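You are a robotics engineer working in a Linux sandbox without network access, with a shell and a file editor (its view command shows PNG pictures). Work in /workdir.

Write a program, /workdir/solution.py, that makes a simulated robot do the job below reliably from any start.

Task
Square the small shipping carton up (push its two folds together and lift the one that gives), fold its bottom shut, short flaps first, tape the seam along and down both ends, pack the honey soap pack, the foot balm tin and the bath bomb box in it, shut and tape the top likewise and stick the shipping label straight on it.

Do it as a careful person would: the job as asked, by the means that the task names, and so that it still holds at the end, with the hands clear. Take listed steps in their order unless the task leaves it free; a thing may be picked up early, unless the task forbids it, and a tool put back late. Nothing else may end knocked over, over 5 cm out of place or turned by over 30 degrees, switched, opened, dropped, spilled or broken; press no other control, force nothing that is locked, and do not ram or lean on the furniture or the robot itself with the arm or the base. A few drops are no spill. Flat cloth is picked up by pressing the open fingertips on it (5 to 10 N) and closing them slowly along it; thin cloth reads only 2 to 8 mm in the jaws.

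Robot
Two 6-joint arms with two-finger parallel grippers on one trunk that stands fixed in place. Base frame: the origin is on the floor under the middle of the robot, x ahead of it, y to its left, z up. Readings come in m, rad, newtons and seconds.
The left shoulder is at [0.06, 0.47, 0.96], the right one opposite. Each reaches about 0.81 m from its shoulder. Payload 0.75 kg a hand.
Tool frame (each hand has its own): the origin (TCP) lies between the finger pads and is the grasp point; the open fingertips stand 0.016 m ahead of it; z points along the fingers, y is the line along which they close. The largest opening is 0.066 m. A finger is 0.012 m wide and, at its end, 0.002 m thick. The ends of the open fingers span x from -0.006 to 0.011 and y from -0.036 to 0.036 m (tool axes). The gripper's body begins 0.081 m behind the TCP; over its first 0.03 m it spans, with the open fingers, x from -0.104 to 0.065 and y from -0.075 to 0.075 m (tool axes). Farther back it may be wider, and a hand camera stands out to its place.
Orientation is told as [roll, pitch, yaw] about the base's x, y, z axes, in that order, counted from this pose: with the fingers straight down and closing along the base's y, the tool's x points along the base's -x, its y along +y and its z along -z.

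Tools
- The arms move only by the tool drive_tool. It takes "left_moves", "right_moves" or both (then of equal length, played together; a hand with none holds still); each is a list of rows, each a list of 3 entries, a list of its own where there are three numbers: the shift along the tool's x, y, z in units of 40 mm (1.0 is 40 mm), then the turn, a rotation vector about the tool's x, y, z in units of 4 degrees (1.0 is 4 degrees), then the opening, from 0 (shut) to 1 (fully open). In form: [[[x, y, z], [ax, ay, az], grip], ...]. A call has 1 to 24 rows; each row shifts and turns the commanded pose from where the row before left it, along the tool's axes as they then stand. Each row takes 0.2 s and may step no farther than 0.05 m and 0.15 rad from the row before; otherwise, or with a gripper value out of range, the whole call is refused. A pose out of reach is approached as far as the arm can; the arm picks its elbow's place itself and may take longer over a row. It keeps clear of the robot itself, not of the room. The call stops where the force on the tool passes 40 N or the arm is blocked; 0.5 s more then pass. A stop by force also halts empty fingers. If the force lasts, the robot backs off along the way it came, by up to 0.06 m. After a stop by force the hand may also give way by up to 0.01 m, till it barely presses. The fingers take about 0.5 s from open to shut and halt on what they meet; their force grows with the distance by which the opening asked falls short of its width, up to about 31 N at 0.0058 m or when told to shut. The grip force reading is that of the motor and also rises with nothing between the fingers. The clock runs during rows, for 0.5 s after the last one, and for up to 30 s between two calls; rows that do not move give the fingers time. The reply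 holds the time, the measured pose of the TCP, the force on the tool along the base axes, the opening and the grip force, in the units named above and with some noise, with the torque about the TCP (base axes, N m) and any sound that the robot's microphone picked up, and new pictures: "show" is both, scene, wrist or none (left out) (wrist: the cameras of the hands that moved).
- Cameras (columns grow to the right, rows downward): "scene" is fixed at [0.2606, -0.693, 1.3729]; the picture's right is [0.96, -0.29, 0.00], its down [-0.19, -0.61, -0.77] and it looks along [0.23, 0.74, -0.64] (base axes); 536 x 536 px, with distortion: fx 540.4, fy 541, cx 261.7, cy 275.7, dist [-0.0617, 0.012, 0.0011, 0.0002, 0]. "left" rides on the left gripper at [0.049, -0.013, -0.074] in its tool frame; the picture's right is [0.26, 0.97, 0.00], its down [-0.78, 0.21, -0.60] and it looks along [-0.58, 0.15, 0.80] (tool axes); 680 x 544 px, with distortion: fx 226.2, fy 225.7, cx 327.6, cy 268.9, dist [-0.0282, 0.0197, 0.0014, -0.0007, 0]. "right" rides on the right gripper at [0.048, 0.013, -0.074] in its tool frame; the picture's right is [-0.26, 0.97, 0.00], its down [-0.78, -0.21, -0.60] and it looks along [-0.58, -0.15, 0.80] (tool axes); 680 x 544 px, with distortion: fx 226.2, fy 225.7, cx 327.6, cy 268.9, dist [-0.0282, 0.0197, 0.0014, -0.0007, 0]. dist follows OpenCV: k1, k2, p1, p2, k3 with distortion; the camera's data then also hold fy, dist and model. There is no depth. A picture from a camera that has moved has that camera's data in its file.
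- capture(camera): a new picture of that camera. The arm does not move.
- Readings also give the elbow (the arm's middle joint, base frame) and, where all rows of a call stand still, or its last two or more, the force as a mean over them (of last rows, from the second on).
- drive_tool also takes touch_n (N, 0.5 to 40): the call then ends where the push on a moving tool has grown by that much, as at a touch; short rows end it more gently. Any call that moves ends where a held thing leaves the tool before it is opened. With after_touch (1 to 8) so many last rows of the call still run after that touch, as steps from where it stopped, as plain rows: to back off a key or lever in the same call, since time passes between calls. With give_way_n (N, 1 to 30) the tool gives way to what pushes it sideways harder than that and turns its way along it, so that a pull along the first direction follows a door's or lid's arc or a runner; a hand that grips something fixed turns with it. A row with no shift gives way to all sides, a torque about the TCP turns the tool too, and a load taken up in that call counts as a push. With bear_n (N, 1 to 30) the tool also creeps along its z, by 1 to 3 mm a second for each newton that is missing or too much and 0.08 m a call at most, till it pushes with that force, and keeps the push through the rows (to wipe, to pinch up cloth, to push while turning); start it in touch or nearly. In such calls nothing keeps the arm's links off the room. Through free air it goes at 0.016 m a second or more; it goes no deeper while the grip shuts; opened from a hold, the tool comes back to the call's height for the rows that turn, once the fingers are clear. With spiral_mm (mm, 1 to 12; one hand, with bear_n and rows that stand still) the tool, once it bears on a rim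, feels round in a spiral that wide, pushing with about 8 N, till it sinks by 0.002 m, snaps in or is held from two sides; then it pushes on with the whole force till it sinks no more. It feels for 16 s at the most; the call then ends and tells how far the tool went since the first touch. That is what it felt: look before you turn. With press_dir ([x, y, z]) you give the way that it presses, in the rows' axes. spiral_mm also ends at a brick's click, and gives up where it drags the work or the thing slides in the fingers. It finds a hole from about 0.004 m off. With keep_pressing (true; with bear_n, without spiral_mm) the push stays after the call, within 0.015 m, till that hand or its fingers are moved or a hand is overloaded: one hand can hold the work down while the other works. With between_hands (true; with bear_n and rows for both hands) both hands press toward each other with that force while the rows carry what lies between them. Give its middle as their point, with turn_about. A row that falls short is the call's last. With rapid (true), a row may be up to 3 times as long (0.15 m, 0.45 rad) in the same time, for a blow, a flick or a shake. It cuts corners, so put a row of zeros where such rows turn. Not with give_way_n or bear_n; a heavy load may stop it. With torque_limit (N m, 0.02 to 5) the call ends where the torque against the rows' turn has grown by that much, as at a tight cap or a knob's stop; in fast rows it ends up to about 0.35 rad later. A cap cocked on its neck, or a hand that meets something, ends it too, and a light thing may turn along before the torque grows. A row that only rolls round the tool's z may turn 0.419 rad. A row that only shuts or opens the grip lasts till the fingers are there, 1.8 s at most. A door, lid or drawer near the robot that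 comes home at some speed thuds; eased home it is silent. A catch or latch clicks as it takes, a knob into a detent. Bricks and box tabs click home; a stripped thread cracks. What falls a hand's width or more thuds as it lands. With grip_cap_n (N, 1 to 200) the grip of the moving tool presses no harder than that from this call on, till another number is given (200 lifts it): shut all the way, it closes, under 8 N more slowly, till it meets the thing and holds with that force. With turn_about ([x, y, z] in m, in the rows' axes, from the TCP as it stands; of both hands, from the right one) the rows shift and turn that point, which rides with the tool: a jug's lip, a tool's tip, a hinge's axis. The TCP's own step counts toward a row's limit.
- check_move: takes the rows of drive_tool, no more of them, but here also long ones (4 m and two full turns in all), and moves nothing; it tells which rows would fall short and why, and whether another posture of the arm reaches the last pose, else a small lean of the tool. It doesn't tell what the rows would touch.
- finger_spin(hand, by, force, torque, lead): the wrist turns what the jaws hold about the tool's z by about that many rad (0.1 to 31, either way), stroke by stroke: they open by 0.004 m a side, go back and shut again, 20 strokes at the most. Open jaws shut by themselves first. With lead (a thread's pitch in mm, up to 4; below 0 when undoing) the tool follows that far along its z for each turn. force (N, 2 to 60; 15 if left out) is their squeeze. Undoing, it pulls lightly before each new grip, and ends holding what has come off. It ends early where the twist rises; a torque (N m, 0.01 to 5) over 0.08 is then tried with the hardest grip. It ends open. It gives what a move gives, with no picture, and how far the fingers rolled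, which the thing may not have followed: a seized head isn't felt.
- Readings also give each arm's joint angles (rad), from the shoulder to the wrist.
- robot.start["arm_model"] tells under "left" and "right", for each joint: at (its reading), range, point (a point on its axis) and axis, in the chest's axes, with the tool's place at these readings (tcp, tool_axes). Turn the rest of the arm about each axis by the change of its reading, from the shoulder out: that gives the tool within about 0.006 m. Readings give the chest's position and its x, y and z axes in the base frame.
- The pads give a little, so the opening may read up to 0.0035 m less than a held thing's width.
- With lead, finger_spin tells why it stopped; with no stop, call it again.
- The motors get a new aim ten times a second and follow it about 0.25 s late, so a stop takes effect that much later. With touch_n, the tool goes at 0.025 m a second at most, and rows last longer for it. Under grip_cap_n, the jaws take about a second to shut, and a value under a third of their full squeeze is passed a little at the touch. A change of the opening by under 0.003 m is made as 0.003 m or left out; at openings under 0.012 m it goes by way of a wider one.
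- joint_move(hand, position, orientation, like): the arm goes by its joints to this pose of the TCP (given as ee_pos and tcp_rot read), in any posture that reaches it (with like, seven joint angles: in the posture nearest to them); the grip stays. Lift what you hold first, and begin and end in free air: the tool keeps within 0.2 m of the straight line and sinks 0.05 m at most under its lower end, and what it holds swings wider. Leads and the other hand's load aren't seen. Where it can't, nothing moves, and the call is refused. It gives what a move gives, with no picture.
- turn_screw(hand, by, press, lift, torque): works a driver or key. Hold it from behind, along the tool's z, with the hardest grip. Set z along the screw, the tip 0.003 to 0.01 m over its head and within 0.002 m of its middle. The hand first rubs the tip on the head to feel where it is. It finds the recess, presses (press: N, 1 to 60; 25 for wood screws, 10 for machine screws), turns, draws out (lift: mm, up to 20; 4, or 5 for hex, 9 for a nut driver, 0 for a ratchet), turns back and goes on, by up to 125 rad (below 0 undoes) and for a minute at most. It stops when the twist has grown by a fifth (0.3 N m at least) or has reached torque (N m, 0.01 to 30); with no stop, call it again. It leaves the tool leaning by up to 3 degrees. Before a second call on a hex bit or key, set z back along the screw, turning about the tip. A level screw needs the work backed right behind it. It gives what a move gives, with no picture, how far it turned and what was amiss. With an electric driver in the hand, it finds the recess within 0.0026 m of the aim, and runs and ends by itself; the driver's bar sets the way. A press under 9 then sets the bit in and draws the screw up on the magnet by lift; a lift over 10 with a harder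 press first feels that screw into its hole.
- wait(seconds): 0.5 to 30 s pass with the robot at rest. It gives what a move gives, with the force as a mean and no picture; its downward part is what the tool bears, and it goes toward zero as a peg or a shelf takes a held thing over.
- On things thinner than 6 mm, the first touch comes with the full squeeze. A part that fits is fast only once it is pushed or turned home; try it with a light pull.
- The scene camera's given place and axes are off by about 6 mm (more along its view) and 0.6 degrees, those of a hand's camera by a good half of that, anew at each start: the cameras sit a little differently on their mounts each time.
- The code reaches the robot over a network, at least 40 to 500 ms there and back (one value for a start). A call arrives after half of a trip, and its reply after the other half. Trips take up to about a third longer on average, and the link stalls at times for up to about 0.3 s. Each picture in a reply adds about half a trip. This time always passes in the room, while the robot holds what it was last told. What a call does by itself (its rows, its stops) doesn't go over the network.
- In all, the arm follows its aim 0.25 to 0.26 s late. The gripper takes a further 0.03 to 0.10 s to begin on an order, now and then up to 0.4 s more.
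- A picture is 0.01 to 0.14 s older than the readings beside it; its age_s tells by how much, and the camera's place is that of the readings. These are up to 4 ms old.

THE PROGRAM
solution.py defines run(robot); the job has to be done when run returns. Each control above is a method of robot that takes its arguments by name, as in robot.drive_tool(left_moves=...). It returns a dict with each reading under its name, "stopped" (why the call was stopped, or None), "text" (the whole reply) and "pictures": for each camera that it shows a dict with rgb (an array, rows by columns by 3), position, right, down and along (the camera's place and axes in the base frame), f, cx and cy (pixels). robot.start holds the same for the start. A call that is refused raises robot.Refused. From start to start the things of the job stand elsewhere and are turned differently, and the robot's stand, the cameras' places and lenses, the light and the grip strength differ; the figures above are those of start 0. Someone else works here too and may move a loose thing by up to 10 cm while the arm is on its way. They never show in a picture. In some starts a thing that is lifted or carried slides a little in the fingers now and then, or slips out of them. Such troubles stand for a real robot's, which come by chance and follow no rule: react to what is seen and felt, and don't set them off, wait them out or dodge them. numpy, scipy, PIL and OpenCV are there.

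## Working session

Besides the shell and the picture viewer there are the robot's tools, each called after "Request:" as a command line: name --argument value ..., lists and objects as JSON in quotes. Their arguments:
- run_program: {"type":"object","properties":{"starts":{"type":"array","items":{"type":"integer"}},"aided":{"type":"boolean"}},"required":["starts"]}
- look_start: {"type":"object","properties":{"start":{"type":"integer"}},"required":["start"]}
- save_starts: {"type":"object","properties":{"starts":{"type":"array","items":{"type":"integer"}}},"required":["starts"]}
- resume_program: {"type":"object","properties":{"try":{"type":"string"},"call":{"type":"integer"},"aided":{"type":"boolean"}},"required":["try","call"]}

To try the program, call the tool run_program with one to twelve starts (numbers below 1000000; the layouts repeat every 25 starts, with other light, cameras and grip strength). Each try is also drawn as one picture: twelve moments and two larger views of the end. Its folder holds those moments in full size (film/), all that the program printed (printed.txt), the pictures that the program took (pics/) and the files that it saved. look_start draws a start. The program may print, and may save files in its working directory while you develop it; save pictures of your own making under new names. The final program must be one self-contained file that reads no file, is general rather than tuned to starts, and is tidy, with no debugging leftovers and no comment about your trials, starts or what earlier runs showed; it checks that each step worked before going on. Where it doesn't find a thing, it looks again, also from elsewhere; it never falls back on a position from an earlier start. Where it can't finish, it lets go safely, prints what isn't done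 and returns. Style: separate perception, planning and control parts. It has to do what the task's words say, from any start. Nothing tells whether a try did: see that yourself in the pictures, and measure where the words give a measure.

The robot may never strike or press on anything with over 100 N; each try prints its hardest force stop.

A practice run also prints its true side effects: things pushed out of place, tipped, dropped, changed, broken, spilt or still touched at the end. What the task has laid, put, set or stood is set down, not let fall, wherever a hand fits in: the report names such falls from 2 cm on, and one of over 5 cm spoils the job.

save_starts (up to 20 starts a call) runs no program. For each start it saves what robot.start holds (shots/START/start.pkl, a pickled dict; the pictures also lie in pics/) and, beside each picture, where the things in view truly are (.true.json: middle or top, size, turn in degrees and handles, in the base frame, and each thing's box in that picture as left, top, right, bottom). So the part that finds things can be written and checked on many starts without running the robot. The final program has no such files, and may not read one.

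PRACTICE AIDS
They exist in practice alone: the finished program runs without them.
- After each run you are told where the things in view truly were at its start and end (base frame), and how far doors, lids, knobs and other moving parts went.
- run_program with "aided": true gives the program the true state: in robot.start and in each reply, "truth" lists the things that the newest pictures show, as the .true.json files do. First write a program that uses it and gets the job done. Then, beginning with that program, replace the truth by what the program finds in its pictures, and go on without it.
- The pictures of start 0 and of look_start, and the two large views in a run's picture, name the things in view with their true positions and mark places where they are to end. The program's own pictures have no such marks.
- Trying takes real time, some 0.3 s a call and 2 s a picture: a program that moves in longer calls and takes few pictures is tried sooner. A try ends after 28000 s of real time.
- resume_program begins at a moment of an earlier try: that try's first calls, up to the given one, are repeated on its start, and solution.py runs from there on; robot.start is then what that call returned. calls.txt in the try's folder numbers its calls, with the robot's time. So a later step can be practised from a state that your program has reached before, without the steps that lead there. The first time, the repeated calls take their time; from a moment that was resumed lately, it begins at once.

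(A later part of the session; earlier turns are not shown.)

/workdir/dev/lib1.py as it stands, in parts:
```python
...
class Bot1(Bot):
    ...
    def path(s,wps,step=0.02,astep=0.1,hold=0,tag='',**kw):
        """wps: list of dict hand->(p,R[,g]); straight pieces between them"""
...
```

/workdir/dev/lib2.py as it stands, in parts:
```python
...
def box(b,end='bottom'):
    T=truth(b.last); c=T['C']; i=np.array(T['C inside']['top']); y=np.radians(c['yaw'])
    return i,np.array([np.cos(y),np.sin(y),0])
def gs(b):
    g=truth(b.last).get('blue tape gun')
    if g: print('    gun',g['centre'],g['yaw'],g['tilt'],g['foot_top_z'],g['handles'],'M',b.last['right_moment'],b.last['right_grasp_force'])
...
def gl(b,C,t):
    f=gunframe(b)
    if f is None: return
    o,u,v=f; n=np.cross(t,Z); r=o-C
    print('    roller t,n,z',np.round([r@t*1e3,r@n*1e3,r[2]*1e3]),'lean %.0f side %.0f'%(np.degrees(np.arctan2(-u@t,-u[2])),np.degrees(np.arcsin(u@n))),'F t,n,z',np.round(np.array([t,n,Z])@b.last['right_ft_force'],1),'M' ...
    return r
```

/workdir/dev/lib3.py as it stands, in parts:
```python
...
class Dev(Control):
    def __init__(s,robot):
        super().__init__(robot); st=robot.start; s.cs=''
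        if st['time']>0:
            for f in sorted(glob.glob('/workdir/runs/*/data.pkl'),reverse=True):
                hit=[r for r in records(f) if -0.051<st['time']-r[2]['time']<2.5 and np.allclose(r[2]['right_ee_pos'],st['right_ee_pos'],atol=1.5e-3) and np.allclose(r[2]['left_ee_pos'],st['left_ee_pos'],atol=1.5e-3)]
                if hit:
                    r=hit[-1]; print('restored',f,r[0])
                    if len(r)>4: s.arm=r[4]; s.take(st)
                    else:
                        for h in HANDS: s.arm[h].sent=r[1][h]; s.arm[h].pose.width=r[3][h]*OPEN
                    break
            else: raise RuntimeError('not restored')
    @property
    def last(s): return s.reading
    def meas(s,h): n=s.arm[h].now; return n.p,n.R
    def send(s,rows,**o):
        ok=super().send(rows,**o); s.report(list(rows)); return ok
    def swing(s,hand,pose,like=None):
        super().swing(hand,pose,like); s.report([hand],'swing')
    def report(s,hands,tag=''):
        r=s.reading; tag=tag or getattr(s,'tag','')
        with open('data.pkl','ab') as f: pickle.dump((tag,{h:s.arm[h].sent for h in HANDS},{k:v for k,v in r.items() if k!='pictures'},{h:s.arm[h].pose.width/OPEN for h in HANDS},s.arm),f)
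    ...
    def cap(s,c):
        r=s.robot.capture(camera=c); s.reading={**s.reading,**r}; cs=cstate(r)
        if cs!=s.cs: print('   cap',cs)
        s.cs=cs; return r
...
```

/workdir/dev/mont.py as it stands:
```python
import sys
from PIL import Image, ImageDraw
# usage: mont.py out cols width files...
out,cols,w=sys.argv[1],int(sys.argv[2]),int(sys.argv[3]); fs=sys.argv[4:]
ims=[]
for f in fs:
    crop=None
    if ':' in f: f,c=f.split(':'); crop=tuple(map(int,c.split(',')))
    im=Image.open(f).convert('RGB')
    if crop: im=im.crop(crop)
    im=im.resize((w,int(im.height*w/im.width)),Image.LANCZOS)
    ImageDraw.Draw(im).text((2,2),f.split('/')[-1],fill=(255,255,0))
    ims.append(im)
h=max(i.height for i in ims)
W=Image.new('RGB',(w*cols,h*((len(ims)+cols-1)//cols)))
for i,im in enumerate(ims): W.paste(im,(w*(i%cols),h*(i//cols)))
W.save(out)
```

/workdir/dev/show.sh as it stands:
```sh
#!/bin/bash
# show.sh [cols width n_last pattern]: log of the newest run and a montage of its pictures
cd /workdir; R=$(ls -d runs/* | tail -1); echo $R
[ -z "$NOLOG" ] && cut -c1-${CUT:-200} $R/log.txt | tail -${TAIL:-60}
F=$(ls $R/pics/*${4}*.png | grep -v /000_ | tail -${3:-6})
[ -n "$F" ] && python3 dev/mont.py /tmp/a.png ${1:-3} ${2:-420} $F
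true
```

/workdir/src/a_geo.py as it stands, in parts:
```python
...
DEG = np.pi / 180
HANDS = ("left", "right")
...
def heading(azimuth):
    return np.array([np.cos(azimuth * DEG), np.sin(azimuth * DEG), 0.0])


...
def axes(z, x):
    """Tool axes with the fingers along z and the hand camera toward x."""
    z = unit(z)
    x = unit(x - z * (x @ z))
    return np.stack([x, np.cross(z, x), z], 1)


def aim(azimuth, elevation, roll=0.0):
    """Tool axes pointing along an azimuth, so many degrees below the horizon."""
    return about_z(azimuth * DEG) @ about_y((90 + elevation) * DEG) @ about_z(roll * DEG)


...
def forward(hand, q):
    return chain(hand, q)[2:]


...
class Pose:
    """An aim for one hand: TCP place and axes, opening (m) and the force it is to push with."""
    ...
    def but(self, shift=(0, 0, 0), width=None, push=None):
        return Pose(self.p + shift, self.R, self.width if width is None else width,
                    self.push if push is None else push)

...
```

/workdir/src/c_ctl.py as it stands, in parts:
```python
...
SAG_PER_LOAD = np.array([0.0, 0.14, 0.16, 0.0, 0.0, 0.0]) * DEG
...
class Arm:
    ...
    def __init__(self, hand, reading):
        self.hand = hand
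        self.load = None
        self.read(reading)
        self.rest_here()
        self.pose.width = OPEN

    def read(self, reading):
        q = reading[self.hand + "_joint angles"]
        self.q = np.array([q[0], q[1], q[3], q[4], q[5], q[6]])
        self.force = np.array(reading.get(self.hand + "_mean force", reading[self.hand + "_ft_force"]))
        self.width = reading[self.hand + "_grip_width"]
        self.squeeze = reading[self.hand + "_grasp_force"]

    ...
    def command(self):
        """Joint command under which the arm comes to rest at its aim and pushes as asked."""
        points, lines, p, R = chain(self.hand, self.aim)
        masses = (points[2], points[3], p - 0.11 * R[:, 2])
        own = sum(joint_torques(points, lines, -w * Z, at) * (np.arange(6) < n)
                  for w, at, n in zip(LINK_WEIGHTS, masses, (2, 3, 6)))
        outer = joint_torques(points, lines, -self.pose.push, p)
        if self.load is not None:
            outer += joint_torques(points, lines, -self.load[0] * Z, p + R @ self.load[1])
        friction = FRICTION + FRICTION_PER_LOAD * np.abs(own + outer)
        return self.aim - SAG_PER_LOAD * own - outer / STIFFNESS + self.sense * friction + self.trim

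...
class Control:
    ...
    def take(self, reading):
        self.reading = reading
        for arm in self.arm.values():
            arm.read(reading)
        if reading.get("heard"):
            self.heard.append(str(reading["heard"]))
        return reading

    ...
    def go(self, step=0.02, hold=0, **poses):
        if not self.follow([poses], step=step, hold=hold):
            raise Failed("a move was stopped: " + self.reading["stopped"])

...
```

View /tmp/a.png

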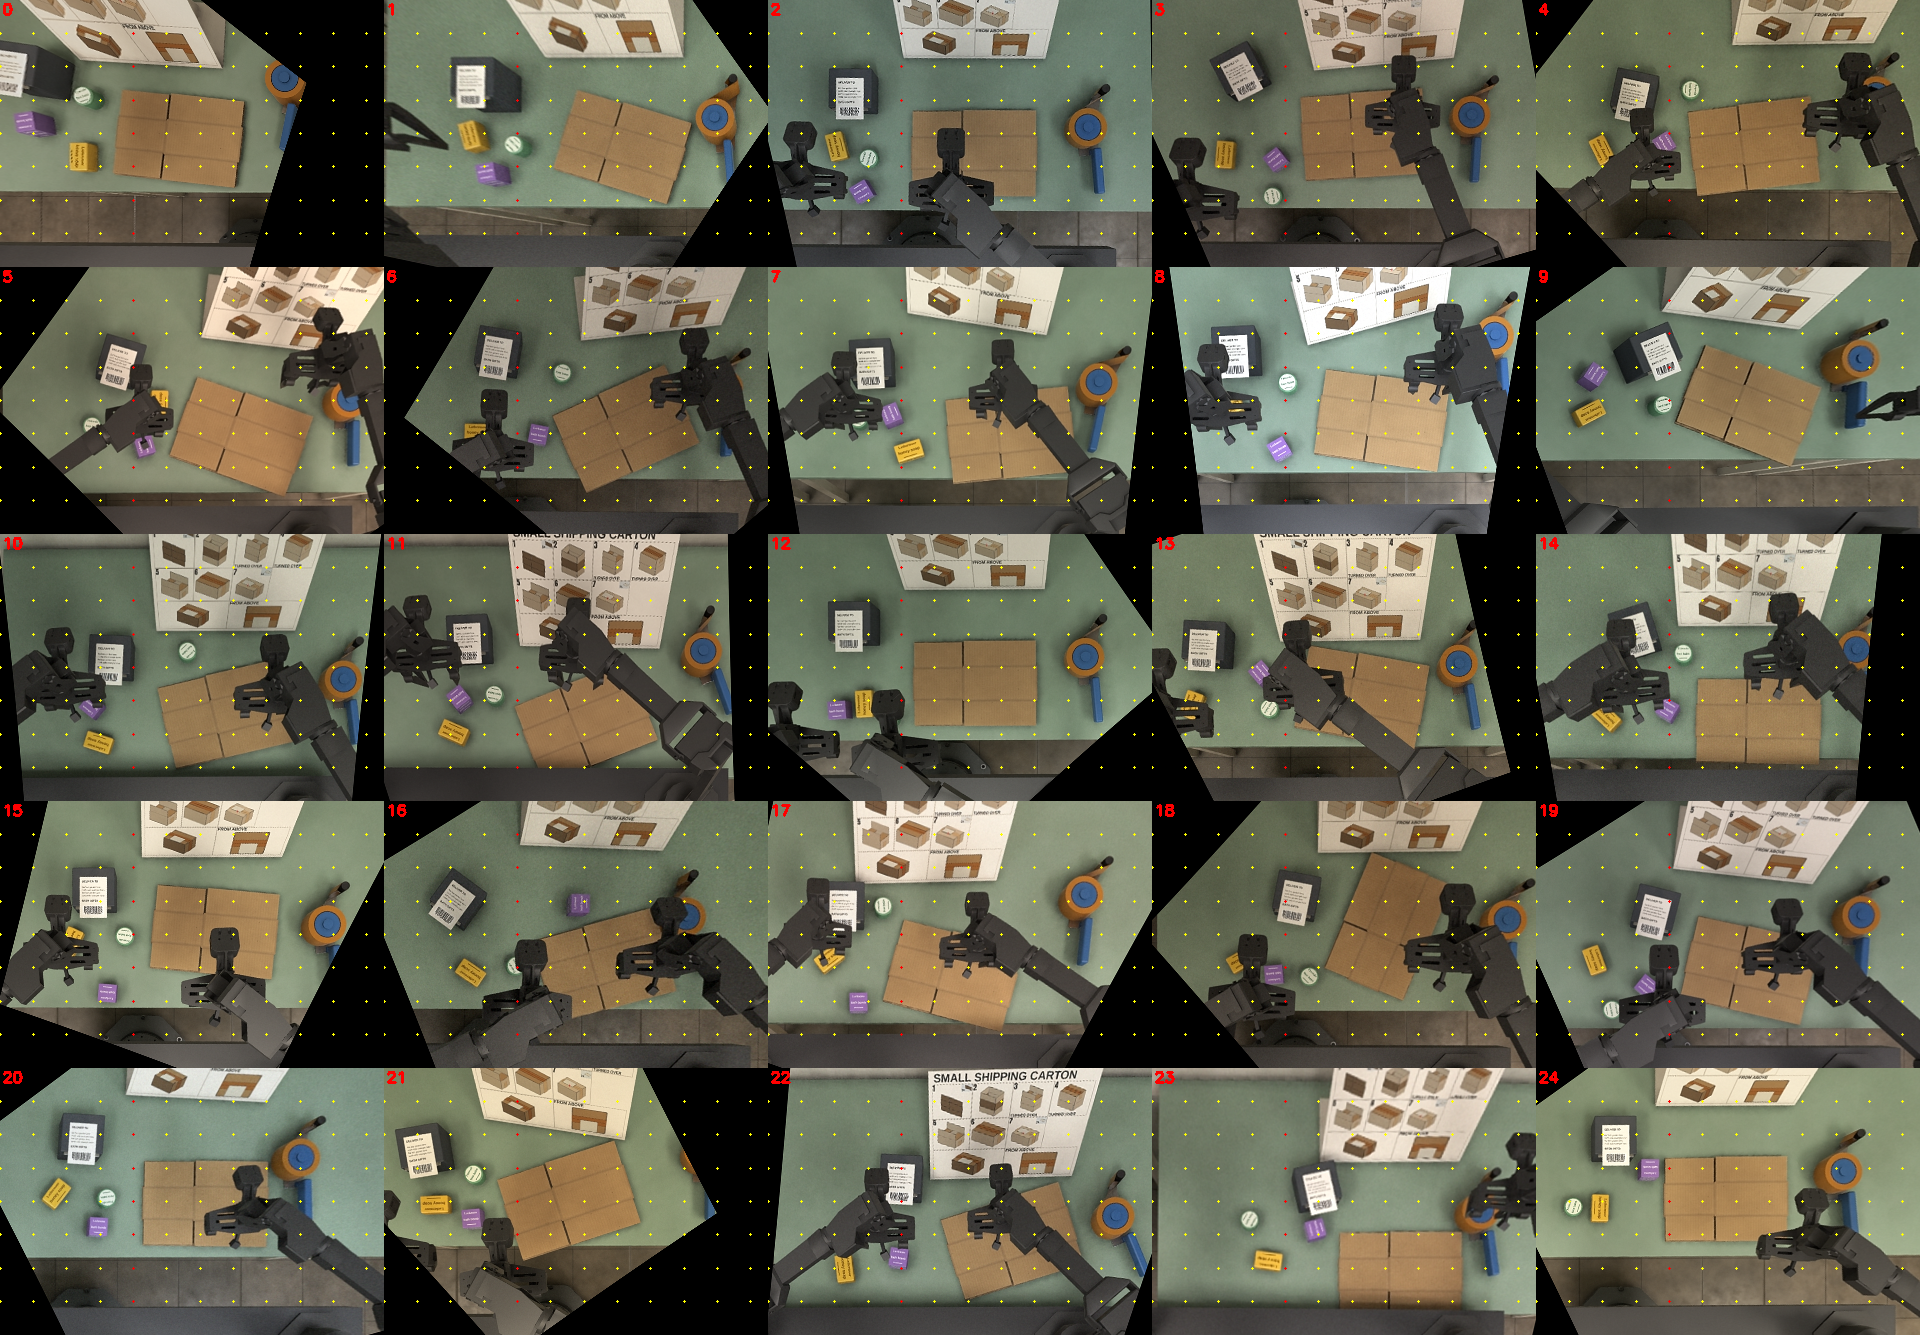

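```bash
cd /workdir && for r in 017 019 026; do echo "=== $r"; cat runs/${r}_start2/solution.py | tail -n +4; done
```

```text
=== 017
def run(robot):
    b=Bot1(robot)
    X=0.445; A=-0.035; C=-0.405; Z=0.74
    RL=aim(-90,70); RR=aim(90,50)
    def right(K,el):
        R=aim(90,el,90); d=R[:,1]*(-np.sign(R[1,1]))
        return np.array(K)-0.016*R[:,2]-0.033*d,R
    b.jm('left',np.array([X+0.005,A+0.004,Z+0.07])-0.016*RL[:,2],RL)
    b.jm('right',np.array([X,C-0.015,Z+0.07])-0.016*RR[:,2],RR)
    b.by('down',left=[0,0,-0.035],right=[0,0,-0.04],hold=1)
    b.by('tL',left=[0,0,-0.05],step=0.005,kw=dict(touch_n=4))
    b.by('tR',right=[0,0,-0.05],step=0.005,kw=dict(touch_n=4))
    b.by('in',right=[0,0.052,0.001],step=0.01,hold=1)
    p0=b.cmd['right'][0]
    def arc(t): return (p0+[0,0.15*(1-np.cos(np.radians(t)))-np.interp(t,[15,45],[0,0.015]),0.145*np.sin(np.radians(t))],RR)
    for a,c in ((0,10),(10,20),(20,60)):
        b.path([{'right':arc(t)} for t in np.arange(a+2.5,c+1,2.5)],tag='arc%d'%c,hold=1)
    b.cap('scene')
    b.path([{'right':arc(t)} for t in np.arange(55,20,-5)],tag='back')
    b.by('off',right=[0,-0.06,0.0],hold=1)
    b.cap('scene')
    T=truth(b.last); Cp=np.array(T['C back wall']['pivot']); print(Cp)
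    b.by('up',right=[0,0,0.05])
    b.to('turn',right=right(Cp+[0,-0.015,0.04],70))
    b.to('down',right=right(Cp+[0,-0.015,-0.016],70))
    B=T['C']['centre'][1]-0.11; th0=T['C left wall']['now']
    def K(th):
        dy=np.interp(th,[0,45,90],[0.012,0.012,0.004]); dz=np.interp(th,[0,60,100,170],[0.016,0.022,0.022,0.0])
        t=np.radians(th)
        return [X,B-0.15*np.cos(t)+dy,Z+0.006+0.15*np.sin(t)-dz]
    for a,c in ((th0,50),(50,80)):
        if a==50:
            p,R=b.cmd['left']; tip=p+0.016*R[:,2]; R=aim(-90,47)
            b.to('tilt',left=(tip-0.016*R[:,2]+[0,0,0.006],R))
        b.path([{'right':right(K(t),70)} for t in np.arange(a+2.5,c+1,2.5)],tag='arc%d'%c,hold=1)
        b.cap('scene')
    b.by('Lback',left=[0,0.03,0.02],step=0.01)
    b.by('Lback',left=[0,0.12,0.12],step=0.03)
    b.cap('scene')
    for a,c in ((80,110),(110,130)):
        b.path([{'right':right(K(t),np.interp(t,[90,170],[70,88]))} for t in np.arange(a+2.5,c+1,2.5)],tag='arc%d'%c,hold=1)
        b.cap('scene')
=== 019
def run(robot):
    b=Bot1(robot)
    X=0.445; A=-0.035; C=-0.405; Z=0.74
    def right(K,el):
        R=aim(90,el,90); d=R[:,1]*(-np.sign(R[1,1]))
        return np.array(K)-0.016*R[:,2]-0.033*d,R
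    def tip(p,R): return p+0.016*R[:,2]+0.033*R[:,1]*(-np.sign(R[1,1]))
    b.by('on',right=[0,0.032,0],step=0.005,hold=1)
    pd=(b.cmd['right'][1].T@[0,0,-1]).tolist()
    b.by('press',right=[0,0,0],hold=12,kw=dict(bear_n=12,press_dir=pd,keep_pressing=True))
    print(b.last['text'][:500])
    b.cap('scene')
    b.by('Lback',left=[0,0.03,0.005],step=0.005)
    b.by('Lback',left=[0,0.12,0.12],step=0.03)
    b.cap('scene')
    K0=tip(*b.cmd['right'])
    def K(th):
        t=np.radians(th)
        return K0+[0,-0.15*np.cos(t),0.15*(np.sin(t)-1)]
    for a,c in ((90,110),(110,130)):
        b.path([{'right':right(K(t),70)} for t in np.arange(a+2.5,c+1,2.5)],tag='arc%d'%c,hold=0,bear_n=6,press_dir=pd,keep_pressing=True)
        b.cap('scene')
    print(b.last['text'][:500])
    b.cmd['right']=b.meas('right')
    K1=tip(*b.cmd['right'])
    for th in (145,160,170):
        b.to('down%d'%th,right=right([K1[0],K1[1],Z+0.15*np.sin(np.radians(th))],np.interp(th,[130,170],[70,88])),step=0.005,hold=1)
    b.cap('scene')
    b.by('up',right=[0,0,0.10],step=0.005,hold=1)
    b.cap('scene')
    b.by('up',right=[0,-0.03,0.08],step=0.005,hold=1)
    b.cap('scene')
=== 026
def run(robot):
    b=Bot1(robot)
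    c=np.array([0.466,-0.083,0.828])
    RL=Ry(np.radians(-25))@aim(-90,0); RR=aim(90,0,90)
    if RR[0,0]<0: RR=aim(90,0,-90)
    def both(c,a=0,gap=0.0,F=0,dl=0.0):
        Q=Ry(np.radians(a))
        return dict(left=wz('left',tipto(c+[0,0.111+gap,0.01+dl],Q@RL),[0,-F]),right=wz('right',tipto(c+[0,-0.111-gap,0.007+dl*.4],Q@RR),[0,F]))
    b.to('up',left=(b.cmd['left'][0]+[0,0,0.06],b.cmd['left'][1],0.0),right=(b.cmd['right'][0]+[0,-0.15,0],b.cmd['right'][1],1),step=0.04)
    w=both(c+[-0.03,0,0.16],gap=0.04)
    b.jm('left',*w['left'],flip=True); b.jm('right',*w['right'],flip=True)
    b.to('down',**both(c+[0,0,0.05],gap=0.02))
    b.to('down',**both(c,gap=0.02),hold=1)
    b.to('in',**both(c,F=2),step=0.01,hold=1); b.to('in',**both(c,F=15),step=0.01,hold=1)
    b.to('lift',**both(c+[0,0,0.04],F=15,dl=0.012),step=0.01,hold=1)
    c=np.array([0.39,-0.06,0.93])
    b.to('lift',**both(c,F=15,dl=0.012),step=0.01,hold=1)
    b.path([both(c,a,F=15,dl=0.012) for a in range(5,91,5)],tag='turn',hold=1)
    b.cap('scene')
    b.to('down',**both(c+[0,0,-0.055],90,F=15),step=0.01,hold=1)
    b.to('down',**both(c+[0,0,-0.07],90,F=15),step=0.01,hold=1)
    b.to('out',**both(c+[0,0,-0.07],90,gap=0.03),step=0.01,hold=1)
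    b.cap('scene')
```

```bash
cd /workdir && for r in 030 035 036 038 041; do echo "=== $r"; cat runs/${r}_start2/solution.py | tail -n +4; done; grep -n "" runs/052_start2/calls.txt | sed -n '192,200p' | tr '\n' ';'
```

```text
=== 030
def flap(b,n):
    t=truth(b.last)['C '+n+' flap']; return np.array(t['pivot']),np.array(t['axis']),t['now']
def run(robot):
    b=Bot1(robot)
    b.by('up',left=[0,0.05,0.2,0.6],right=[0,-0.05,0.2,0.6],step=0.04)
    for k,t in truth(b.last).items():
        if 'pivot' in t: print(k,t['pivot'],t['axis'],t['now'])
    HL,aL,_=flap(b,'left bottom'); HR,aR,_=flap(b,'right bottom')
    yaw=np.arctan2(*(HL-HR)[[1,0]])-np.pi/2; Q=Rz(yaw); print('yaw',np.degrees(yaw))
    RL=Q@aim(0,70); F=HL+[0,0.002,0.06+0.008]
    b.jm('left',F-0.06*RL[:,2],RL,flip=False)
    b.to('down',left=(F,RL),hold=1)
    b.to('grip',left=(F,RL,0),hold=3)
    HR,aR,_=flap(b,'right bottom')
    w=0.04
    def P(a,r=0.058):
        e=np.interp(a,[0,45,90,135],[65,75,95,105]); side=np.interp(a,[0,60,110],[0,5,17])
        R=Q@Ry(-np.radians(side))@Rx(np.radians(90-e))@aim(0,90)
        a=np.radians(a); c=HR+Q@(r*np.array([0,np.sin(a),np.cos(a)])+0.004*np.array([0,-np.cos(a),np.sin(a)])+[0.012,0,0])+[0,0,0.005]
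        return (c-0.016*R[:,2]+w/2*R[:,1],R,w/0.066)
    p,R,_=P(-8); b.jm('right',p+[0,0,0.05],R,flip=False)
    b.to('pre',right=P(-8),hold=1)
    lo=-8
    for a,back in ((10,None),(20,None),(35,None),(50,None),(70,10),(90,None),(110,40),(130,None),(150,50)):
        b.path([{'right':P(t)} for t in np.linspace(lo,a,int((a-lo)/5)+1)[1:]],tag='fold%d'%a,hold=1); lo=a
        if a in (35,70,110,150): b.cap('scene')
        if back is None: continue
        b.path([{'right':P(t)} for t in np.arange(a-10,back-1,-10)],tag='back',hold=1)
        lo=back
    b.by('up',right=[0,0,0.1]); b.cap('scene')
=== 035
def run(robot):
    b=Bot1(robot)
    c,d=box(b); n=np.cross(Z,d)
    H=flap(b,'left bottom')[0]; hold=b.cmd['right']
    def P(a):
        F=np.interp(a,[0,20,28,50],[0,8,8,2])
        t=hookpose(H,d,n,a,np.interp(a,[0,45,90,135],[70,75,85,88]),25,off=np.interp(a,[20,70],[-0.015,-0.038]),dz=np.interp(a,[0,60],[0.012,0.008]),w=0.03,r=np.interp(a,[30,90],[0.064,0.052]))
        return {'left':wz('left',t,F*d),'right':wz('right',hold,-F*d)}
    b.by('up',left=[-0.03,0.05,0.04],step=0.03)
    p,R,g=P(-10)['left']; b.jm('left',p+[0,0,0.06],R,flip=False); b.path([P(-10)],tag='pre',hold=1)
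    lo=-10
    for a in (10,20,30,40,70,110,150,160):
        b.path([P(t) for t in np.linspace(lo,a,int((a-lo)/7)+2)[1:]],tag='fold%d'%a,hold=1); lo=a
    b.cap('scene')
    b.path([P(t) for t in np.arange(150,60,-15)],tag='back',hold=1)
    b.by('up',left=[0,0.04,0.09],step=0.03); b.by('away',left=[0,0.2,0.0],step=0.04)
    c,d=box(b); n=np.cross(Z,d)
    HF=flap(b,'front bottom')[0]; HB=flap(b,'back bottom')[0]
    def B(H,nin,off,a,r=0.062):
        el=np.interp(a,[0,90],[10,22]); R=aim(np.degrees(np.arctan2(nin[1],nin[0])),el); a=np.radians(a)
        return tipto(H+off*d+r*(np.sin(a)*nin+np.cos(a)*Z)+0.008*(-np.cos(a)*nin+np.sin(a)*Z)+[0,0,0.01],R,1.0)
    def W(a):
        F=np.interp(a,[0,20,28,50],[0,12,12,3])
        return {'left':wz('left',B(HB,-n,0.04,a),-F*n),'right':wz('right',hold,F*n)}
    t=W(-25)['left']; b.jm('left',t[0]+[0,0,0.03],t[1])
    b.path([W(-15)],tag='pre',hold=1)
    lo=-15
    for a in (10,15,20,25,30,45,60):
        b.path([W(t) for t in np.linspace(lo,a,int((a-lo)/5)+1)[1:]],tag='fold%d'%a,hold=1); lo=a
    b.path([W(t) for t in (40,20)],tag='back',hold=1); b.by('away',left=[0,0.08,0],hold=1); b.to('rel',right=hold,hold=1); b.cap('scene')
    HF=flap(b,'front bottom')[0]
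    b.by('press',right=[0,0,-0.008],hold=1)
    for i in range(5): b.path(carry(b,HF-[0,0,0.008],w=-d*np.radians(8),n=2,hands=('right',)),tag='bend',hold=1)
    b.cap('scene')
=== 036
def run(robot):
    b=Bot1(robot)
    c,d=box(b); n=np.cross(Z,d)
    p,R=b.cmd['left']; tip=p+0.016*R[:,2]-0.015*R[:,1]*np.sign(R[:,1]@d)
    b.path(carry(b,tip,w=n*np.radians(10),n=2,hands=('left',)),tag='tilt',hold=1)
    for i in range(6):
        b.by('push',left=list(-0.006*d),hold=1)
    b.by('back',left=list(0.06*d),hold=1)
    b.by('up',left=[0,0,0.1],hold=1)
    b.by('up',left=[0,0.04,0.07],step=0.03); b.by('away',left=[0,0.2,0.0],step=0.04)
    b.cap('scene')
=== 038
def run(robot):
    b=Bot1(robot)
    p,R=b.cmd['left']
    b.to('back',left=(p+[0.045,0,0.01],Ry(np.radians(-20))@R)); b.by('up',left=[0,0,0.08]); b.by('up',left=[0,0.04,0.08],step=0.03); b.by('away',left=[0,0.2,0.0],step=0.04)
    c,d=box(b); n=np.cross(Z,d); hold=b.cmd['right']
    HB=flap(b,'back bottom')[0]
    def B(H,nin,off,a,r=0.062):
        el=np.interp(a,[0,90],[10,24]); R=aim(np.degrees(np.arctan2(nin[1],nin[0])),el); a=np.radians(a)
        return tipto(H+off*d+r*(np.sin(a)*nin+np.cos(a)*Z)+0.008*(-np.cos(a)*nin+np.sin(a)*Z)+[0,0,0.008],R,1.0)
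    def W(a):
        F=np.interp(a,[0,15,30,70],[0,7,7,0])
        return {'left':wz('left',B(HB,-n,0.0,a),-F*n),'right':wz('right',hold,F*n)}
    t=W(-25)['left']; b.jm('left',t[0]+[0,0,0.03],t[1])
    b.path([W(-15)],tag='pre',hold=1)
    lo=-15
    for a in (20,30,45,60,90):
        b.path([W(t) for t in np.linspace(lo,a,int((a-lo)/5)+1)[1:]],tag='fold%d'%a,hold=1); lo=a
    b.by('press',left=[0,0,-0.018],hold=1)
    b.by('open',right=[0,0,0,0.5],hold=2); b.by('up',right=[0,0,0.06]); b.by('away',right=[0,-0.12,0.02],step=0.04); b.cap('scene')
    HF=flap(b,'front bottom')[0]; hl=b.cmd['left']
    def W(a):
        F=np.interp(a,[0,15,30,70],[0,7,7,0])
        return {'right':wz('right',B(HF,n,0.015,a,0.06),F*n),'left':wz('left',hl,-0.5*F*n)}
    t=W(-25)['right']; b.jm('right',t[0]+[0,0,0.03],t[1])
    b.path([W(-15)],tag='pre',hold=1)
    lo=-15
    for a in (20,30,45,60,90):
        b.path([W(t) for t in np.linspace(lo,a,int((a-lo)/5)+1)[1:]],tag='fold%d'%a,hold=1); lo=a
    b.by('press',right=[0,0,-0.01],hold=1); b.cap('scene')
=== 041
def run(robot):
    b=Bot1(robot)
    b.last=robot.wait(seconds=30); b.report(('left',),'wait')
    b.by('up',left=[0,0.03,0.08],hold=1); b.by('away',left=[0,0.2,0.03],step=0.04)
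    c,d=box(b); yaw=np.degrees(np.arctan2(d[1],d[0])); print(c,d)
    b.by('lift',right=[0,0,0.025],hold=1)
    b.path(carry(b,c,d=[0.39-c[0],-0.04-c[1],0],w=Z*np.radians(-25-yaw),n=5,hands=('right',)),tag='turn')
    b.by('set',right=[0,0,-0.025],hold=1)
    c,d=box(b); n=np.cross(Z,d); hold=b.cmd['right']
    HB=flap(b,'back bottom')[0]; a0=flap(b,'back bottom')[2]
    def W(a):
        F=np.interp(a,[0,30,60,90],[0,2,3,0])
        return {'left':wz('left',forkpose(HB,-n,a,xs=-d),-F*n),'right':wz('right',hold,F*n)}
    p,R,g=W(a0-15)['left']; b.jm('left',p+0.03*n+0.02*Z,R)
    b.path([W(a0-15)],tag='pre',hold=1)
    lo=a0-15
    for a in (70,90):
        b.path([W(t) for t in np.linspace(lo,a,int((a-lo)/5)+1)[1:]],tag='fold%d'%a,hold=1); lo=a
    b.by('press',left=[0,0,-0.015],hold=1); b.cap('scene')
    b.by('open',right=[0,0,0,0.5],hold=2); b.by('up',right=[0,0,0.06]); b.by('away',right=list(-0.1*n+0.02*Z),step=0.04)
    c,d=box(b); n=np.cross(Z,d)
    HF=flap(b,'front bottom')[0]; hl=b.cmd['left']
    def W(a):
        F=np.interp(a,[-10,0,15,30,80],[0,2,7,7,0])
        return {'right':wz('right',forkpose(HF,n,a,e=np.interp(a,[0,90],[35,55]),r=np.interp(a,[30,90],[0.062,0.052]),xs=-d,dz=0.005),F*n),'left':wz('left',hl,-F*n)}
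    t=W(-25)['right']; b.jm('right',t[0]+[0,0,0.02],t[1])
    b.path([W(-15)],tag='pre',hold=1)
    lo=-15
    for a in (20,30,45,60,90):
        b.path([W(t) for t in np.linspace(lo,a,int((a-lo)/5)+1)[1:]],tag='fold%d'%a,hold=1); lo=a
    b.by('press',right=[0,0,-0.012],hold=1); b.cap('scene')
192:192 377.0 s drive_tool;193:193 378.4 s drive_tool;194:194 378.6 s capture;195:195 380.5 s drive_tool;196:196 381.9 s drive_tool;197:197 386.4 s drive_tool;198:198 390.0 s drive_tool;199:199 392.8 s drive_tool;200:200 394.5 s drive_tool;
```

```bash
cd /workdir && python3 - <<'E'
s=open('src/c_ctl.py').read()
s=s.replace("        self.load = None\n        self.read(reading)","        self.load = None\n        self.offset = np.zeros(6)\n        self.read(reading)")
s=s.replace("self.q = np.array([q[0], q[1], q[3], q[4], q[5], q[6]])","self.q = np.array([q[0], q[1], q[3], q[4], q[5], q[6]]) + self.offset")
s=s.replace("return self.aim - SAG_PER_LOAD","return self.aim - self.offset - SAG_PER_LOAD")
s=s.replace("    @property\n    def now","""    def set_offset(self, offset):
        \"\"\"Take the joints to stand truly at their readings plus this offset.\"\"\"
        self.q, self.aim, self.offset = self.q + offset - self.offset, self.aim + offset - self.offset, offset
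        self.pose = Pose(*forward(self.hand, self.aim), self.pose.width, self.pose.push)

    @property
    def now""")
open('src/c_ctl.py','w').write(s)
s=open('dev/lib3.py').read()
s=s.replace("if len(r)>4: s.arm=r[4]; s.take(st)","if len(r)>4:\n                        s.arm=r[4]\n                        for a in s.arm.values(): a.offset=getattr(a,'offset',np.zeros(6))\n                        s.take(st)")
s+='''
OFF2={'right':np.array([-0.86,-0.05,-0.14,2.07,1.15,-0.65])*DEG,'left':np.array([-0.03,-0.24,0.24,0.53,-0.53,-0.31])*DEG}
def gunT(roller,t,lean):
    n=np.cross(t,Z); l=np.radians(lean); be=51.2*DEG
    u=-(np.cos(l)*Z+np.sin(l)*t); R=axes(np.cos(be)*u+np.sin(be)*n,u)
    return Pose(roller-R@np.array([0.164,0.032,0.119]),R,0.0)
'''
open('dev/lib3.py','w').write(s)
E
cat > solution.py <<'E'
import os,sys,time
sys.path.insert(0,'/workdir/dev')
from lib3 import *
from lib2 import gs
def run(robot):
    b=Dev(robot); b.cap('scene')
    for h in HANDS: b.arm[h].set_offset(OFF2[h])
    c,d=box(b); n=np.cross(Z,d); t=-d; C=np.array([c[0],c[1],0.919])
    A=b.arm['right']; L=b.arm['left']; A.load=(4.5,np.array([0.065,0,0.05]))
    def G(s,z,l,F=(0,0)): return gunT(C+(s+0.004*F[0])*t+z*Z,t,l).but(push=F[0]*t+F[1]*Z)
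    b.tag='edge'
    for s,z,l,F in ((0.107,0.02,35,(0,0)),(0.135,0.02,55,(0,0)),(0.135,-0.008,55,(0,0)),(0.1255,-0.008,55,(-2,0)),(0.1255,-0.008,55,(-3,0)),(0.1255,-0.008,55,(-4,0)),(0.1255,-0.008,55,(-5,0))):
        b.go(right=G(s,z,l,F),step=0.005,hold=1); gl(b,C,t)
    b.tag='down'
    for z in (-0.016,-0.024,-0.032,-0.04,-0.048,-0.056,-0.064,-0.072,-0.08):
        b.go(right=G(0.1255,z,55,(-5,0)),step=0.005); gl(b,C,t)
    b.cap('scene')
    b.tag='cut'
    for s,z,l in ((0.1255,-0.08,48),(0.1255,-0.08,42),(0.128,-0.08,37),(0.131,-0.08,32)):
        b.go(right=G(s,z,l,(-3,0)),step=0.005,hold=1); gl(b,C,t)
    b.tag='away'
    for s,z,l in ((0.145,-0.08,35),(0.16,-0.06,35),(0.18,-0.03,25),(0.2,0.0,25),(0.2,0.05,15),(0.15,0.08,5)):
        b.go(right=G(s,z,l),step=0.01); gl(b,C,t)
    b.tag='ret'
    b.go(left=L.pose.but(0.06*n+0.09*Z,push=(0,0,0)))
    b.go(right=G(-0.1,0.08,0),step=0.04)
    b.swing('right',gunT(np.array([0.55,-0.3,0.95]),heading(130),0))
    u=heading(5); v=np.cross(Z,u); p=np.array([0.479,-0.553,0.762])+(0.1415-0.1975)*u+(0.033-0.0505)*v
    P=Pose(p,axes(-Z,u),0.0)
    b.swing('right',P.but(0.24*Z),like=np.array([-16,5,95,0,80,159])*DEG); gs(b)
    b.go(right=P.but(0.13*Z-0.0*u)); gs(b); A.load=(2.0,np.array([0.05,0,0.0]))
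    for z in (0.09,0.06,0.03,0.004): b.go(right=P.but(z*Z),step=0.008); gs(b)
    A.load=None; b.go(right=P.but(0.004*Z,width=0.05),hold=3); b.go(right=P.but(0.15*Z,width=0.05)); gs(b)
    b.cap('scene')
    b.swing('left',Pose([0.4,0.25,1.0],aim(-20,70))); b.cap('left'); b.cap('right')
E
```

```text
(no output)
```

Request:
resume_program --try "runs/052_start2" --call 197 --aided true

```text
start 2: the program ran to its end; ended at 456 s after 43 calls; force stops 0; side effects: none; picture: runs/054_start2/film.png
truly, at the start (base frame, m): small shipping carton middle [0.445, -0.145, 0.742], turned -90.0 degrees; honey soap pack middle [0.461, 0.181, 0.754], turned 15.0 degrees; small shipping carton inside top [0.4, -0.145, 0.818], turned -90.0 degrees; foot balm tin middle [0.426, 0.086, 0.756], turned -16.0 degrees; bath bomb box middle [0.329, 0.103, 0.761], turned 121.0 degrees; shipping label middle [0.585, 0.125, 0.815], turned -90.0 degrees; small shipping carton left bottom flap middle [0.36, -0.11, 0.748], turned to 0.0 degrees (shut 90.0, open 0.0); small shipping carton front bottom flap middle [0.356, -0.145, 0.742], turned to 0.0 degrees (shut 90.0, open 0.0); small shipping carton back bottom flap middle [0.356, -0.295, 0.751], turned to 0.0 degrees (shut 90.0, open 0.0); small shipping carton left wall middle [0.445, -0.11, 0.748], turned to 2.0 degrees (shut 90.0, open 0.0); small shipping carton back wall middle [0.445, -0.295, 0.751], turned to 178.0 degrees (shut 90.0, open 0.0); label feeder middle [0.611, 0.125, 0.777], turned -90.0 degrees; small shipping carton left top flap middle [0.53, -0.11, 0.748], turned to 0.0 degrees (shut 90.0, open 0.0); small shipping carton front top flap middle [0.534, -0.145, 0.742], turned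 to 0.0 degrees (shut 90.0, open 0.0); small shipping carton back top flap middle [0.534, -0.295, 0.751], turned to 0.0 degrees (shut 90.0, open 0.0)
truly, at the end (base frame, m): small shipping carton middle [0.352, -0.108, 0.866], turned -23.0 degrees; honey soap pack middle [0.461, 0.181, 0.754], turned 15.0 degrees; small shipping carton inside top [0.382, -0.038, 0.911], turned -23.0 degrees; foot balm tin middle [0.424, 0.104, 0.756], turned -15.0 degrees; bath bomb box middle [0.327, 0.112, 0.761], turned 114.0 degrees; shipping label middle [0.585, 0.125, 0.815], turned -90.0 degrees; blue tape gun middle [0.486, -0.556, 0.769], turned 4.0 degrees; small shipping carton back wall middle [0.411, 0.033, 0.866], turned to 89.4 degrees (shut 90.0, open 0.0); small shipping carton back bottom flap middle [0.396, -0.002, 0.917], turned to 90.4 degrees (shut 90.0, open 0.0); small shipping carton left bottom flap middle [0.314, -0.008, 0.909], turned to 96.5 degrees (shut 90.0, open 0.0); small shipping carton left wall middle [0.279, 0.007, 0.866], turned to 90.6 degrees (shut 90.0, open 0.0); small shipping carton back top flap middle [0.411, 0.034, 0.778], turned to -0.6 degrees (shut 90.0, open 0.0); small shipping carton right bottom flap middle [0.449, -0.067, 0.913], turned to 90.6 degrees (shut 90.0, open 0.0); label feeder middle [0.611, 0.125, 0.777], turned -90.0 degrees; small shipping carton front bottom flap middle [0.367, -0.073, 0.917], turned to 90.3 degrees (shut 90.0, open 0.0); small shipping carton right wall middle [0.484, -0.082, 0.866], turned to 90.6 degrees (shut 90.0, open 0.0)
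truly, parts that move: small shipping carton left bottom flap turns from 90 (shut) to 0 (open) degrees: 0 at the start, 0 to 96.5 on the way, 96.5 at the end; small shipping carton front bottom flap turns from 90 (shut) to 0 (open) degrees: 0 at the start, 0 to 90.6 on the way, 90.3 at the end; small shipping carton back bottom flap turns from 90 (shut) to 0 (open) degrees: 0 at the start, 0 to 90.7 on the way, 90.4 at the end; small shipping carton left wall turns from 90 (shut) to 0 (open) degrees: 2 at the start, 2 to 90.7 on the way, 90.6 at the end; small shipping carton back wall turns from 90 (shut) to 0 (open) degrees: 178 at the start, 89.3 to 178 on the way, 89.4 at the end; small shipping carton left top flap turns from 90 (shut) to 0 (open) degrees: 0 at the start, 0 to 1 on the way, 0.9 at the end; small shipping carton front top flap turns from 90 (shut) to 0 (open) degrees: 0 at the start, 0 to 4.2 on the way, 3.7 at the end; small shipping carton back top flap turns from 90 (shut) to 0 (open) degrees: 0 at the start, -0.6 to 0 on the way, -0.6 at the end
```

```bash
cd /workdir && TAIL=130 CUT=150 dev/show.sh 2 640 4 | grep -v '^      C'
```

```text
runs/054_start2
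restored /workdir/runs/052_start2/data.pkl edge
   cap C[0.354, -0.112, 0.866] y-24.0 t90 Bb=90 bw=89 Fb=91 Ft=4 Lb=96 lw=91 Rb=94 Rt=-0 rw=91
[edge] t=389 R[0.21  0.047 1.122] e[ 1. -1. -1.] F[ 0. -3. -5.] w22 a0.4
    roller t,n,z [108.  -8.  17.] lean 34 side -2 F t,n,z [-1.7 -3.  -4.7] M [-0.1   0.22  0.04]
[edge] t=394 R[0.13  0.082 1.081] e[-1.  0. -1.] F[ 0. -3. -4.] w22 a0.9
    roller t,n,z [136.  -7.  16.] lean 54 side -2 F t,n,z [-1.4 -2.2 -4. ] M [-0.02  0.34  0.03]
[edge] t=396 R[0.13  0.081 1.052] e[-1. -1. -1.] F[ 0.  0. -3.] w22 a0.7
    roller t,n,z [135.  -9. -12.] lean 54 side -2 F t,n,z [-0.4  0.3 -3.3] M [-0.    0.32 -0.03]
[edge] t=398 R[0.14  0.075 1.054] e[-7. -0.  1.] F[-4.  4. -3.] w22 a1.4
    roller t,n,z [129.  -8. -13.] lean 52 side -1 F t,n,z [ 5.   1.9 -2.9] M [ 0.14  0.66 -0.12]
[edge] t=399 R[0.141 0.074 1.056] e[-10.   1.   2.] F[-5.  4. -2.] w22 a1.7 HEARD rip
    roller t,n,z [128.  -8. -13.] lean 52 side -1 F t,n,z [ 6.3  1.6 -1.9] M [ 0.06  0.74 -0.03]
[edge] t=400 R[0.145 0.073 1.059] e[-9.  1.  5.] F[-5.  4. -3.] w22 a2.1
    roller t,n,z [128.  -8. -15.] lean 50 side -2 F t,n,z [ 6.4  1.9 -3.4] M [ 0.    0.9  -0.01]
[edge] t=401 R[0.151 0.071 1.059] e[-7.  1.  5.] F[-6.  4. -2.] w23 a2.2
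    roller t,n,z [127.  -8. -17.] lean 48 side -2 F t,n,z [ 7.   1.6 -2.2] M [-0.04  1.04  0.09]
[down] t=402 R[0.152 0.072 1.049] e[-6.  2.  4.] F[-6.  3. -1.] w23 a1.8 HEARD rip
    roller t,n,z [128.  -8. -28.] lean 48 side -2 F t,n,z [ 6.9 -0.1 -1.3] M [-0.04  0.97 -0.01]
[down] t=404 R[0.152 0.071 1.039] e[-6.  1.  2.] F[-6.  2. -2.] w23 a1.8
    roller t,n,z [128. -10. -39.] lean 48 side -3 F t,n,z [ 6.3 -1.2 -1.6] M [ 0.02  0.99 -0.09]
[down] t=405 R[0.153 0.072 1.032] e[-5.  2.  2.] F[-5.  3. -1.] w23 a1.9 HEARD rip
    roller t,n,z [127. -10. -47.] lean 48 side -3 F t,n,z [ 5.6  0.3 -0.8] M [ 0.08  0.96 -0.06]
[down] t=406 R[0.153 0.071 1.023] e[-5.  1.  2.] F[-5.  3. -1.] w23 a1.9
    roller t,n,z [127. -10. -55.] lean 48 side -3 F t,n,z [ 6.1  0.5 -1.2] M [-0.04  1.05  0.  ]
[down] t=407 R[0.153 0.071 1.015] e[-5.  1.  2.] F[-6.  2.  0.] w23 a1.8
    roller t,n,z [127. -11. -63.] lean 48 side -3 F t,n,z [ 6.3 -0.8  0.2] M [ 0.01  0.99 -0.06]
[down] t=408 R[0.154 0.071 1.007] e[-4.  1.  1.] F[-4.  1. -1.] w23 a1.8
    roller t,n,z [126. -13. -70.] lean 48 side -3 F t,n,z [ 4.2 -0.6 -1.4] M [ 0.05  0.96 -0.07]
[down] t=409 R[0.154 0.071 0.999] e[-4.  1.  1.] F[-6.  2. -1.] w23 a1.8
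    roller t,n,z [127. -12. -79.] lean 47 side -3 F t,n,z [ 6.5 -0.6 -1.4] M [ 0.03  0.96 -0.06]
[down] t=410 R[0.154 0.071 0.99 ] e[-4.  1.  1.] F[-5.  3. -1.] w23 a1.7
    roller t,n,z [127. -12. -88.] lean 47 side -3 F t,n,z [ 5.9  0.2 -1.4] M [-0.01  1.01 -0.08]
[down] t=412 R[0.154 0.072 0.983] e[-4.  2.  2.] F[-7.  3. -2.] w23 a1.4
    roller t,n,z [130. -13. -95.] lean 47 side -4 F t,n,z [ 7.6 -0.4 -1.6] M [ 0.05  0.79 -0.1 ]
[cut] t=414 R[0.163 0.068 1.002] e[-4.  2.  4.] F[-3.  5. -4.] w23 a0.9
    roller t,n,z [136. -12. -89.] lean 41 side -3 F t,n,z [ 4.7  3.4 -3.8] M [-0.13  0.45  0.03]
[cut] t=416 R[0.173 0.062 1.017] e[-10.   4.   6.] F[-5.  5. -2.] w23 a1.6
    roller t,n,z [144.  -8. -85.] lean 35 side -2 F t,n,z [ 6.2  2.5 -2.5] M [-0.13  0.5  -0.03]
[cut] t=418 R[0.183 0.058 1.028] e[-12.   5.   8.] F[-6.  5. -1.] w23 a2.0
    roller t,n,z [151.  -9. -82.] lean 30 side -2 F t,n,z [ 7.  2. -1.] M [-0.09  0.54  0.03]
[cut] t=419 R[0.193 0.053 1.038] e[-14.   5.  11.] F[-4.  5.  0.] w23 a2.5
    roller t,n,z [155.  -5. -77.] lean 25 side -1 F t,n,z [5.7 2.8 0. ] M [-0.13  0.55  0.03]
[away] t=421 R[0.173 0.062 1.022] e[-1. -0. -1.] F[ 0. -2. -4.] w23 a0.7
    roller t,n,z [161.  -7. -87.] lean 29 side -2 F t,n,z [-0.8 -1.8 -4.5] M [-0.02  0.24 -0.01]
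[away] t=422 R[0.162 0.069 1.042] e[ 1.  0. -1.] F[ 1. -3. -4.] w23 a0.6
    roller t,n,z [176.  -4. -67.] lean 29 side -1 F t,n,z [-2.1 -2.1 -4.4] M [-0.08  0.28  0.03]
[away] t=424 R[0.173 0.065 1.086] e[-0.  1.  0.] F[ 0.  1. -6.] w22 a0.3
    roller t,n,z [193.   6. -33.] lean 20 side 2 F t,n,z [ 0.5  1.3 -5.9] M [-0.05  0.2  -0.03]
[away] t=426 R[0.155 0.071 1.115] e[ 1. -0. -1.] F[-0. -3. -5.] w22 a0.7 HEARD snap
    roller t,n,z [212.   7.  -4.] lean 20 side 2 F t,n,z [-0.9 -2.8 -4.8] M [-0.08  0.19  0.01]
[away] t=428 R[0.187 0.057 1.173] e[ 0. -0.  0.] F[ 0.  1. -5.] w22 a0.5
    roller t,n,z [208.   4.  49.] lean 11 side 1 F t,n,z [ 0.4  1.  -5.1] M [ 0.02  0.16 -0.04]
[away] t=431 R[0.264 0.022 1.205] e[-1. -1.  1.] F[-0. -0. -5.] w22 a0.2
    roller t,n,z [156.   6.  82.] lean 2 side 2 F t,n,z [ 0.1 -0.2 -4.6] M [-0.01  0.06 -0.07]
[ret] t=433 L[0.483 0.064 1.008] e[ 2.  3. -3.] F[ 0. -0. -1.] w44 a0.7
[ret] t=435 R[ 0.515 -0.09   1.199] e[ 5. -4. -3.] F[-3. -2. -6.] w22 a1.0
[swing] t=437 R[ 0.579 -0.32   1.152] e[ 1. -2.  0.] F[ 3. -0. -2.] w22 a0.4
[swing] t=440 R[ 0.425 -0.576  1.003] e[-0. -1.  1.] F[ 3. -0. -4.] w22 a0.6
    gun [0.478, -0.555, 0.963] 5.0 48 [0.828, 1.097] [[0.417, -0.577, 1.033]] M [-0.13, 0.27, 0.03] 31.7
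[ret] t=442 R[ 0.429 -0.578  0.897] e[ 4. -2.  5.] F[-0. -0.  1.] w22 a1.0
    gun [0.484, -0.556, 0.86] 4.0 43 [0.733, 0.988] [[0.418, -0.578, 0.925]] M [-0.13, -0.17, 0.02] 32.1
[ret] t=444 R[ 0.426 -0.578  0.854] e[ 1. -2.  2.] F[-1. -0.  1.] w22 a0.7
    gun [0.487, -0.556, 0.832] 4.0 27 [0.734, 0.93] [[0.405, -0.579, 0.875]] M [-0.14, -0.21, 0.05] 32.3
[ret] t=445 R[ 0.426 -0.578  0.823] e[ 1. -2.  1.] F[-1.  0.  0.] w22 a0.7
    gun [0.487, -0.556, 0.811] 4.0 18 [0.734, 0.888] [[0.4, -0.579, 0.84]] M [-0.15, -0.23, -0.03] 32.5
[ret] t=447 R[ 0.426 -0.577  0.793] e[ 1. -2.  1.] F[-2.  1. -1.] w22 a0.6
    gun [0.487, -0.555, 0.79] 4.0 9 [0.735, 0.844] [[0.396, -0.579, 0.805]] M [-0.14, -0.26, 0.02] 32.2
[ret] t=448 R[ 0.426 -0.577  0.767] e[ 1. -2.  1.] F[-0. -0.  2.] w22 a0.5
    gun [0.486, -0.555, 0.771] 4.0 2 [0.737, 0.806] [[0.394, -0.58, 0.774]] M [0.12, -0.11, -0.03] 32.0
[ret] t=450 R[ 0.425 -0.577  0.766] e[ 0. -1. -0.] F[1. 0. 1.] w50 a0.5
[ret] t=452 R[ 0.425 -0.577  0.91 ] e[ 1. -2. -2.] F[ 0.  0. -0.] w50 a0.5
    gun [0.486, -0.556, 0.769] 4.0 0 [0.74, 0.798] [[0.394, -0.579, 0.769]] M [0.01, 0.0, -0.03] 0.0
[swing] t=455 L[0.401 0.25  1.001] e[ 1. -0.  1.] F[ 2. -2.  1.] w44 a0.3
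   cap C[0.352, -0.108, 0.866] y-23.0 t90 Bb=90 Bt=-1 bw=89 Fb=90 Lb=96 lw=91 Rb=91 rw=91
```

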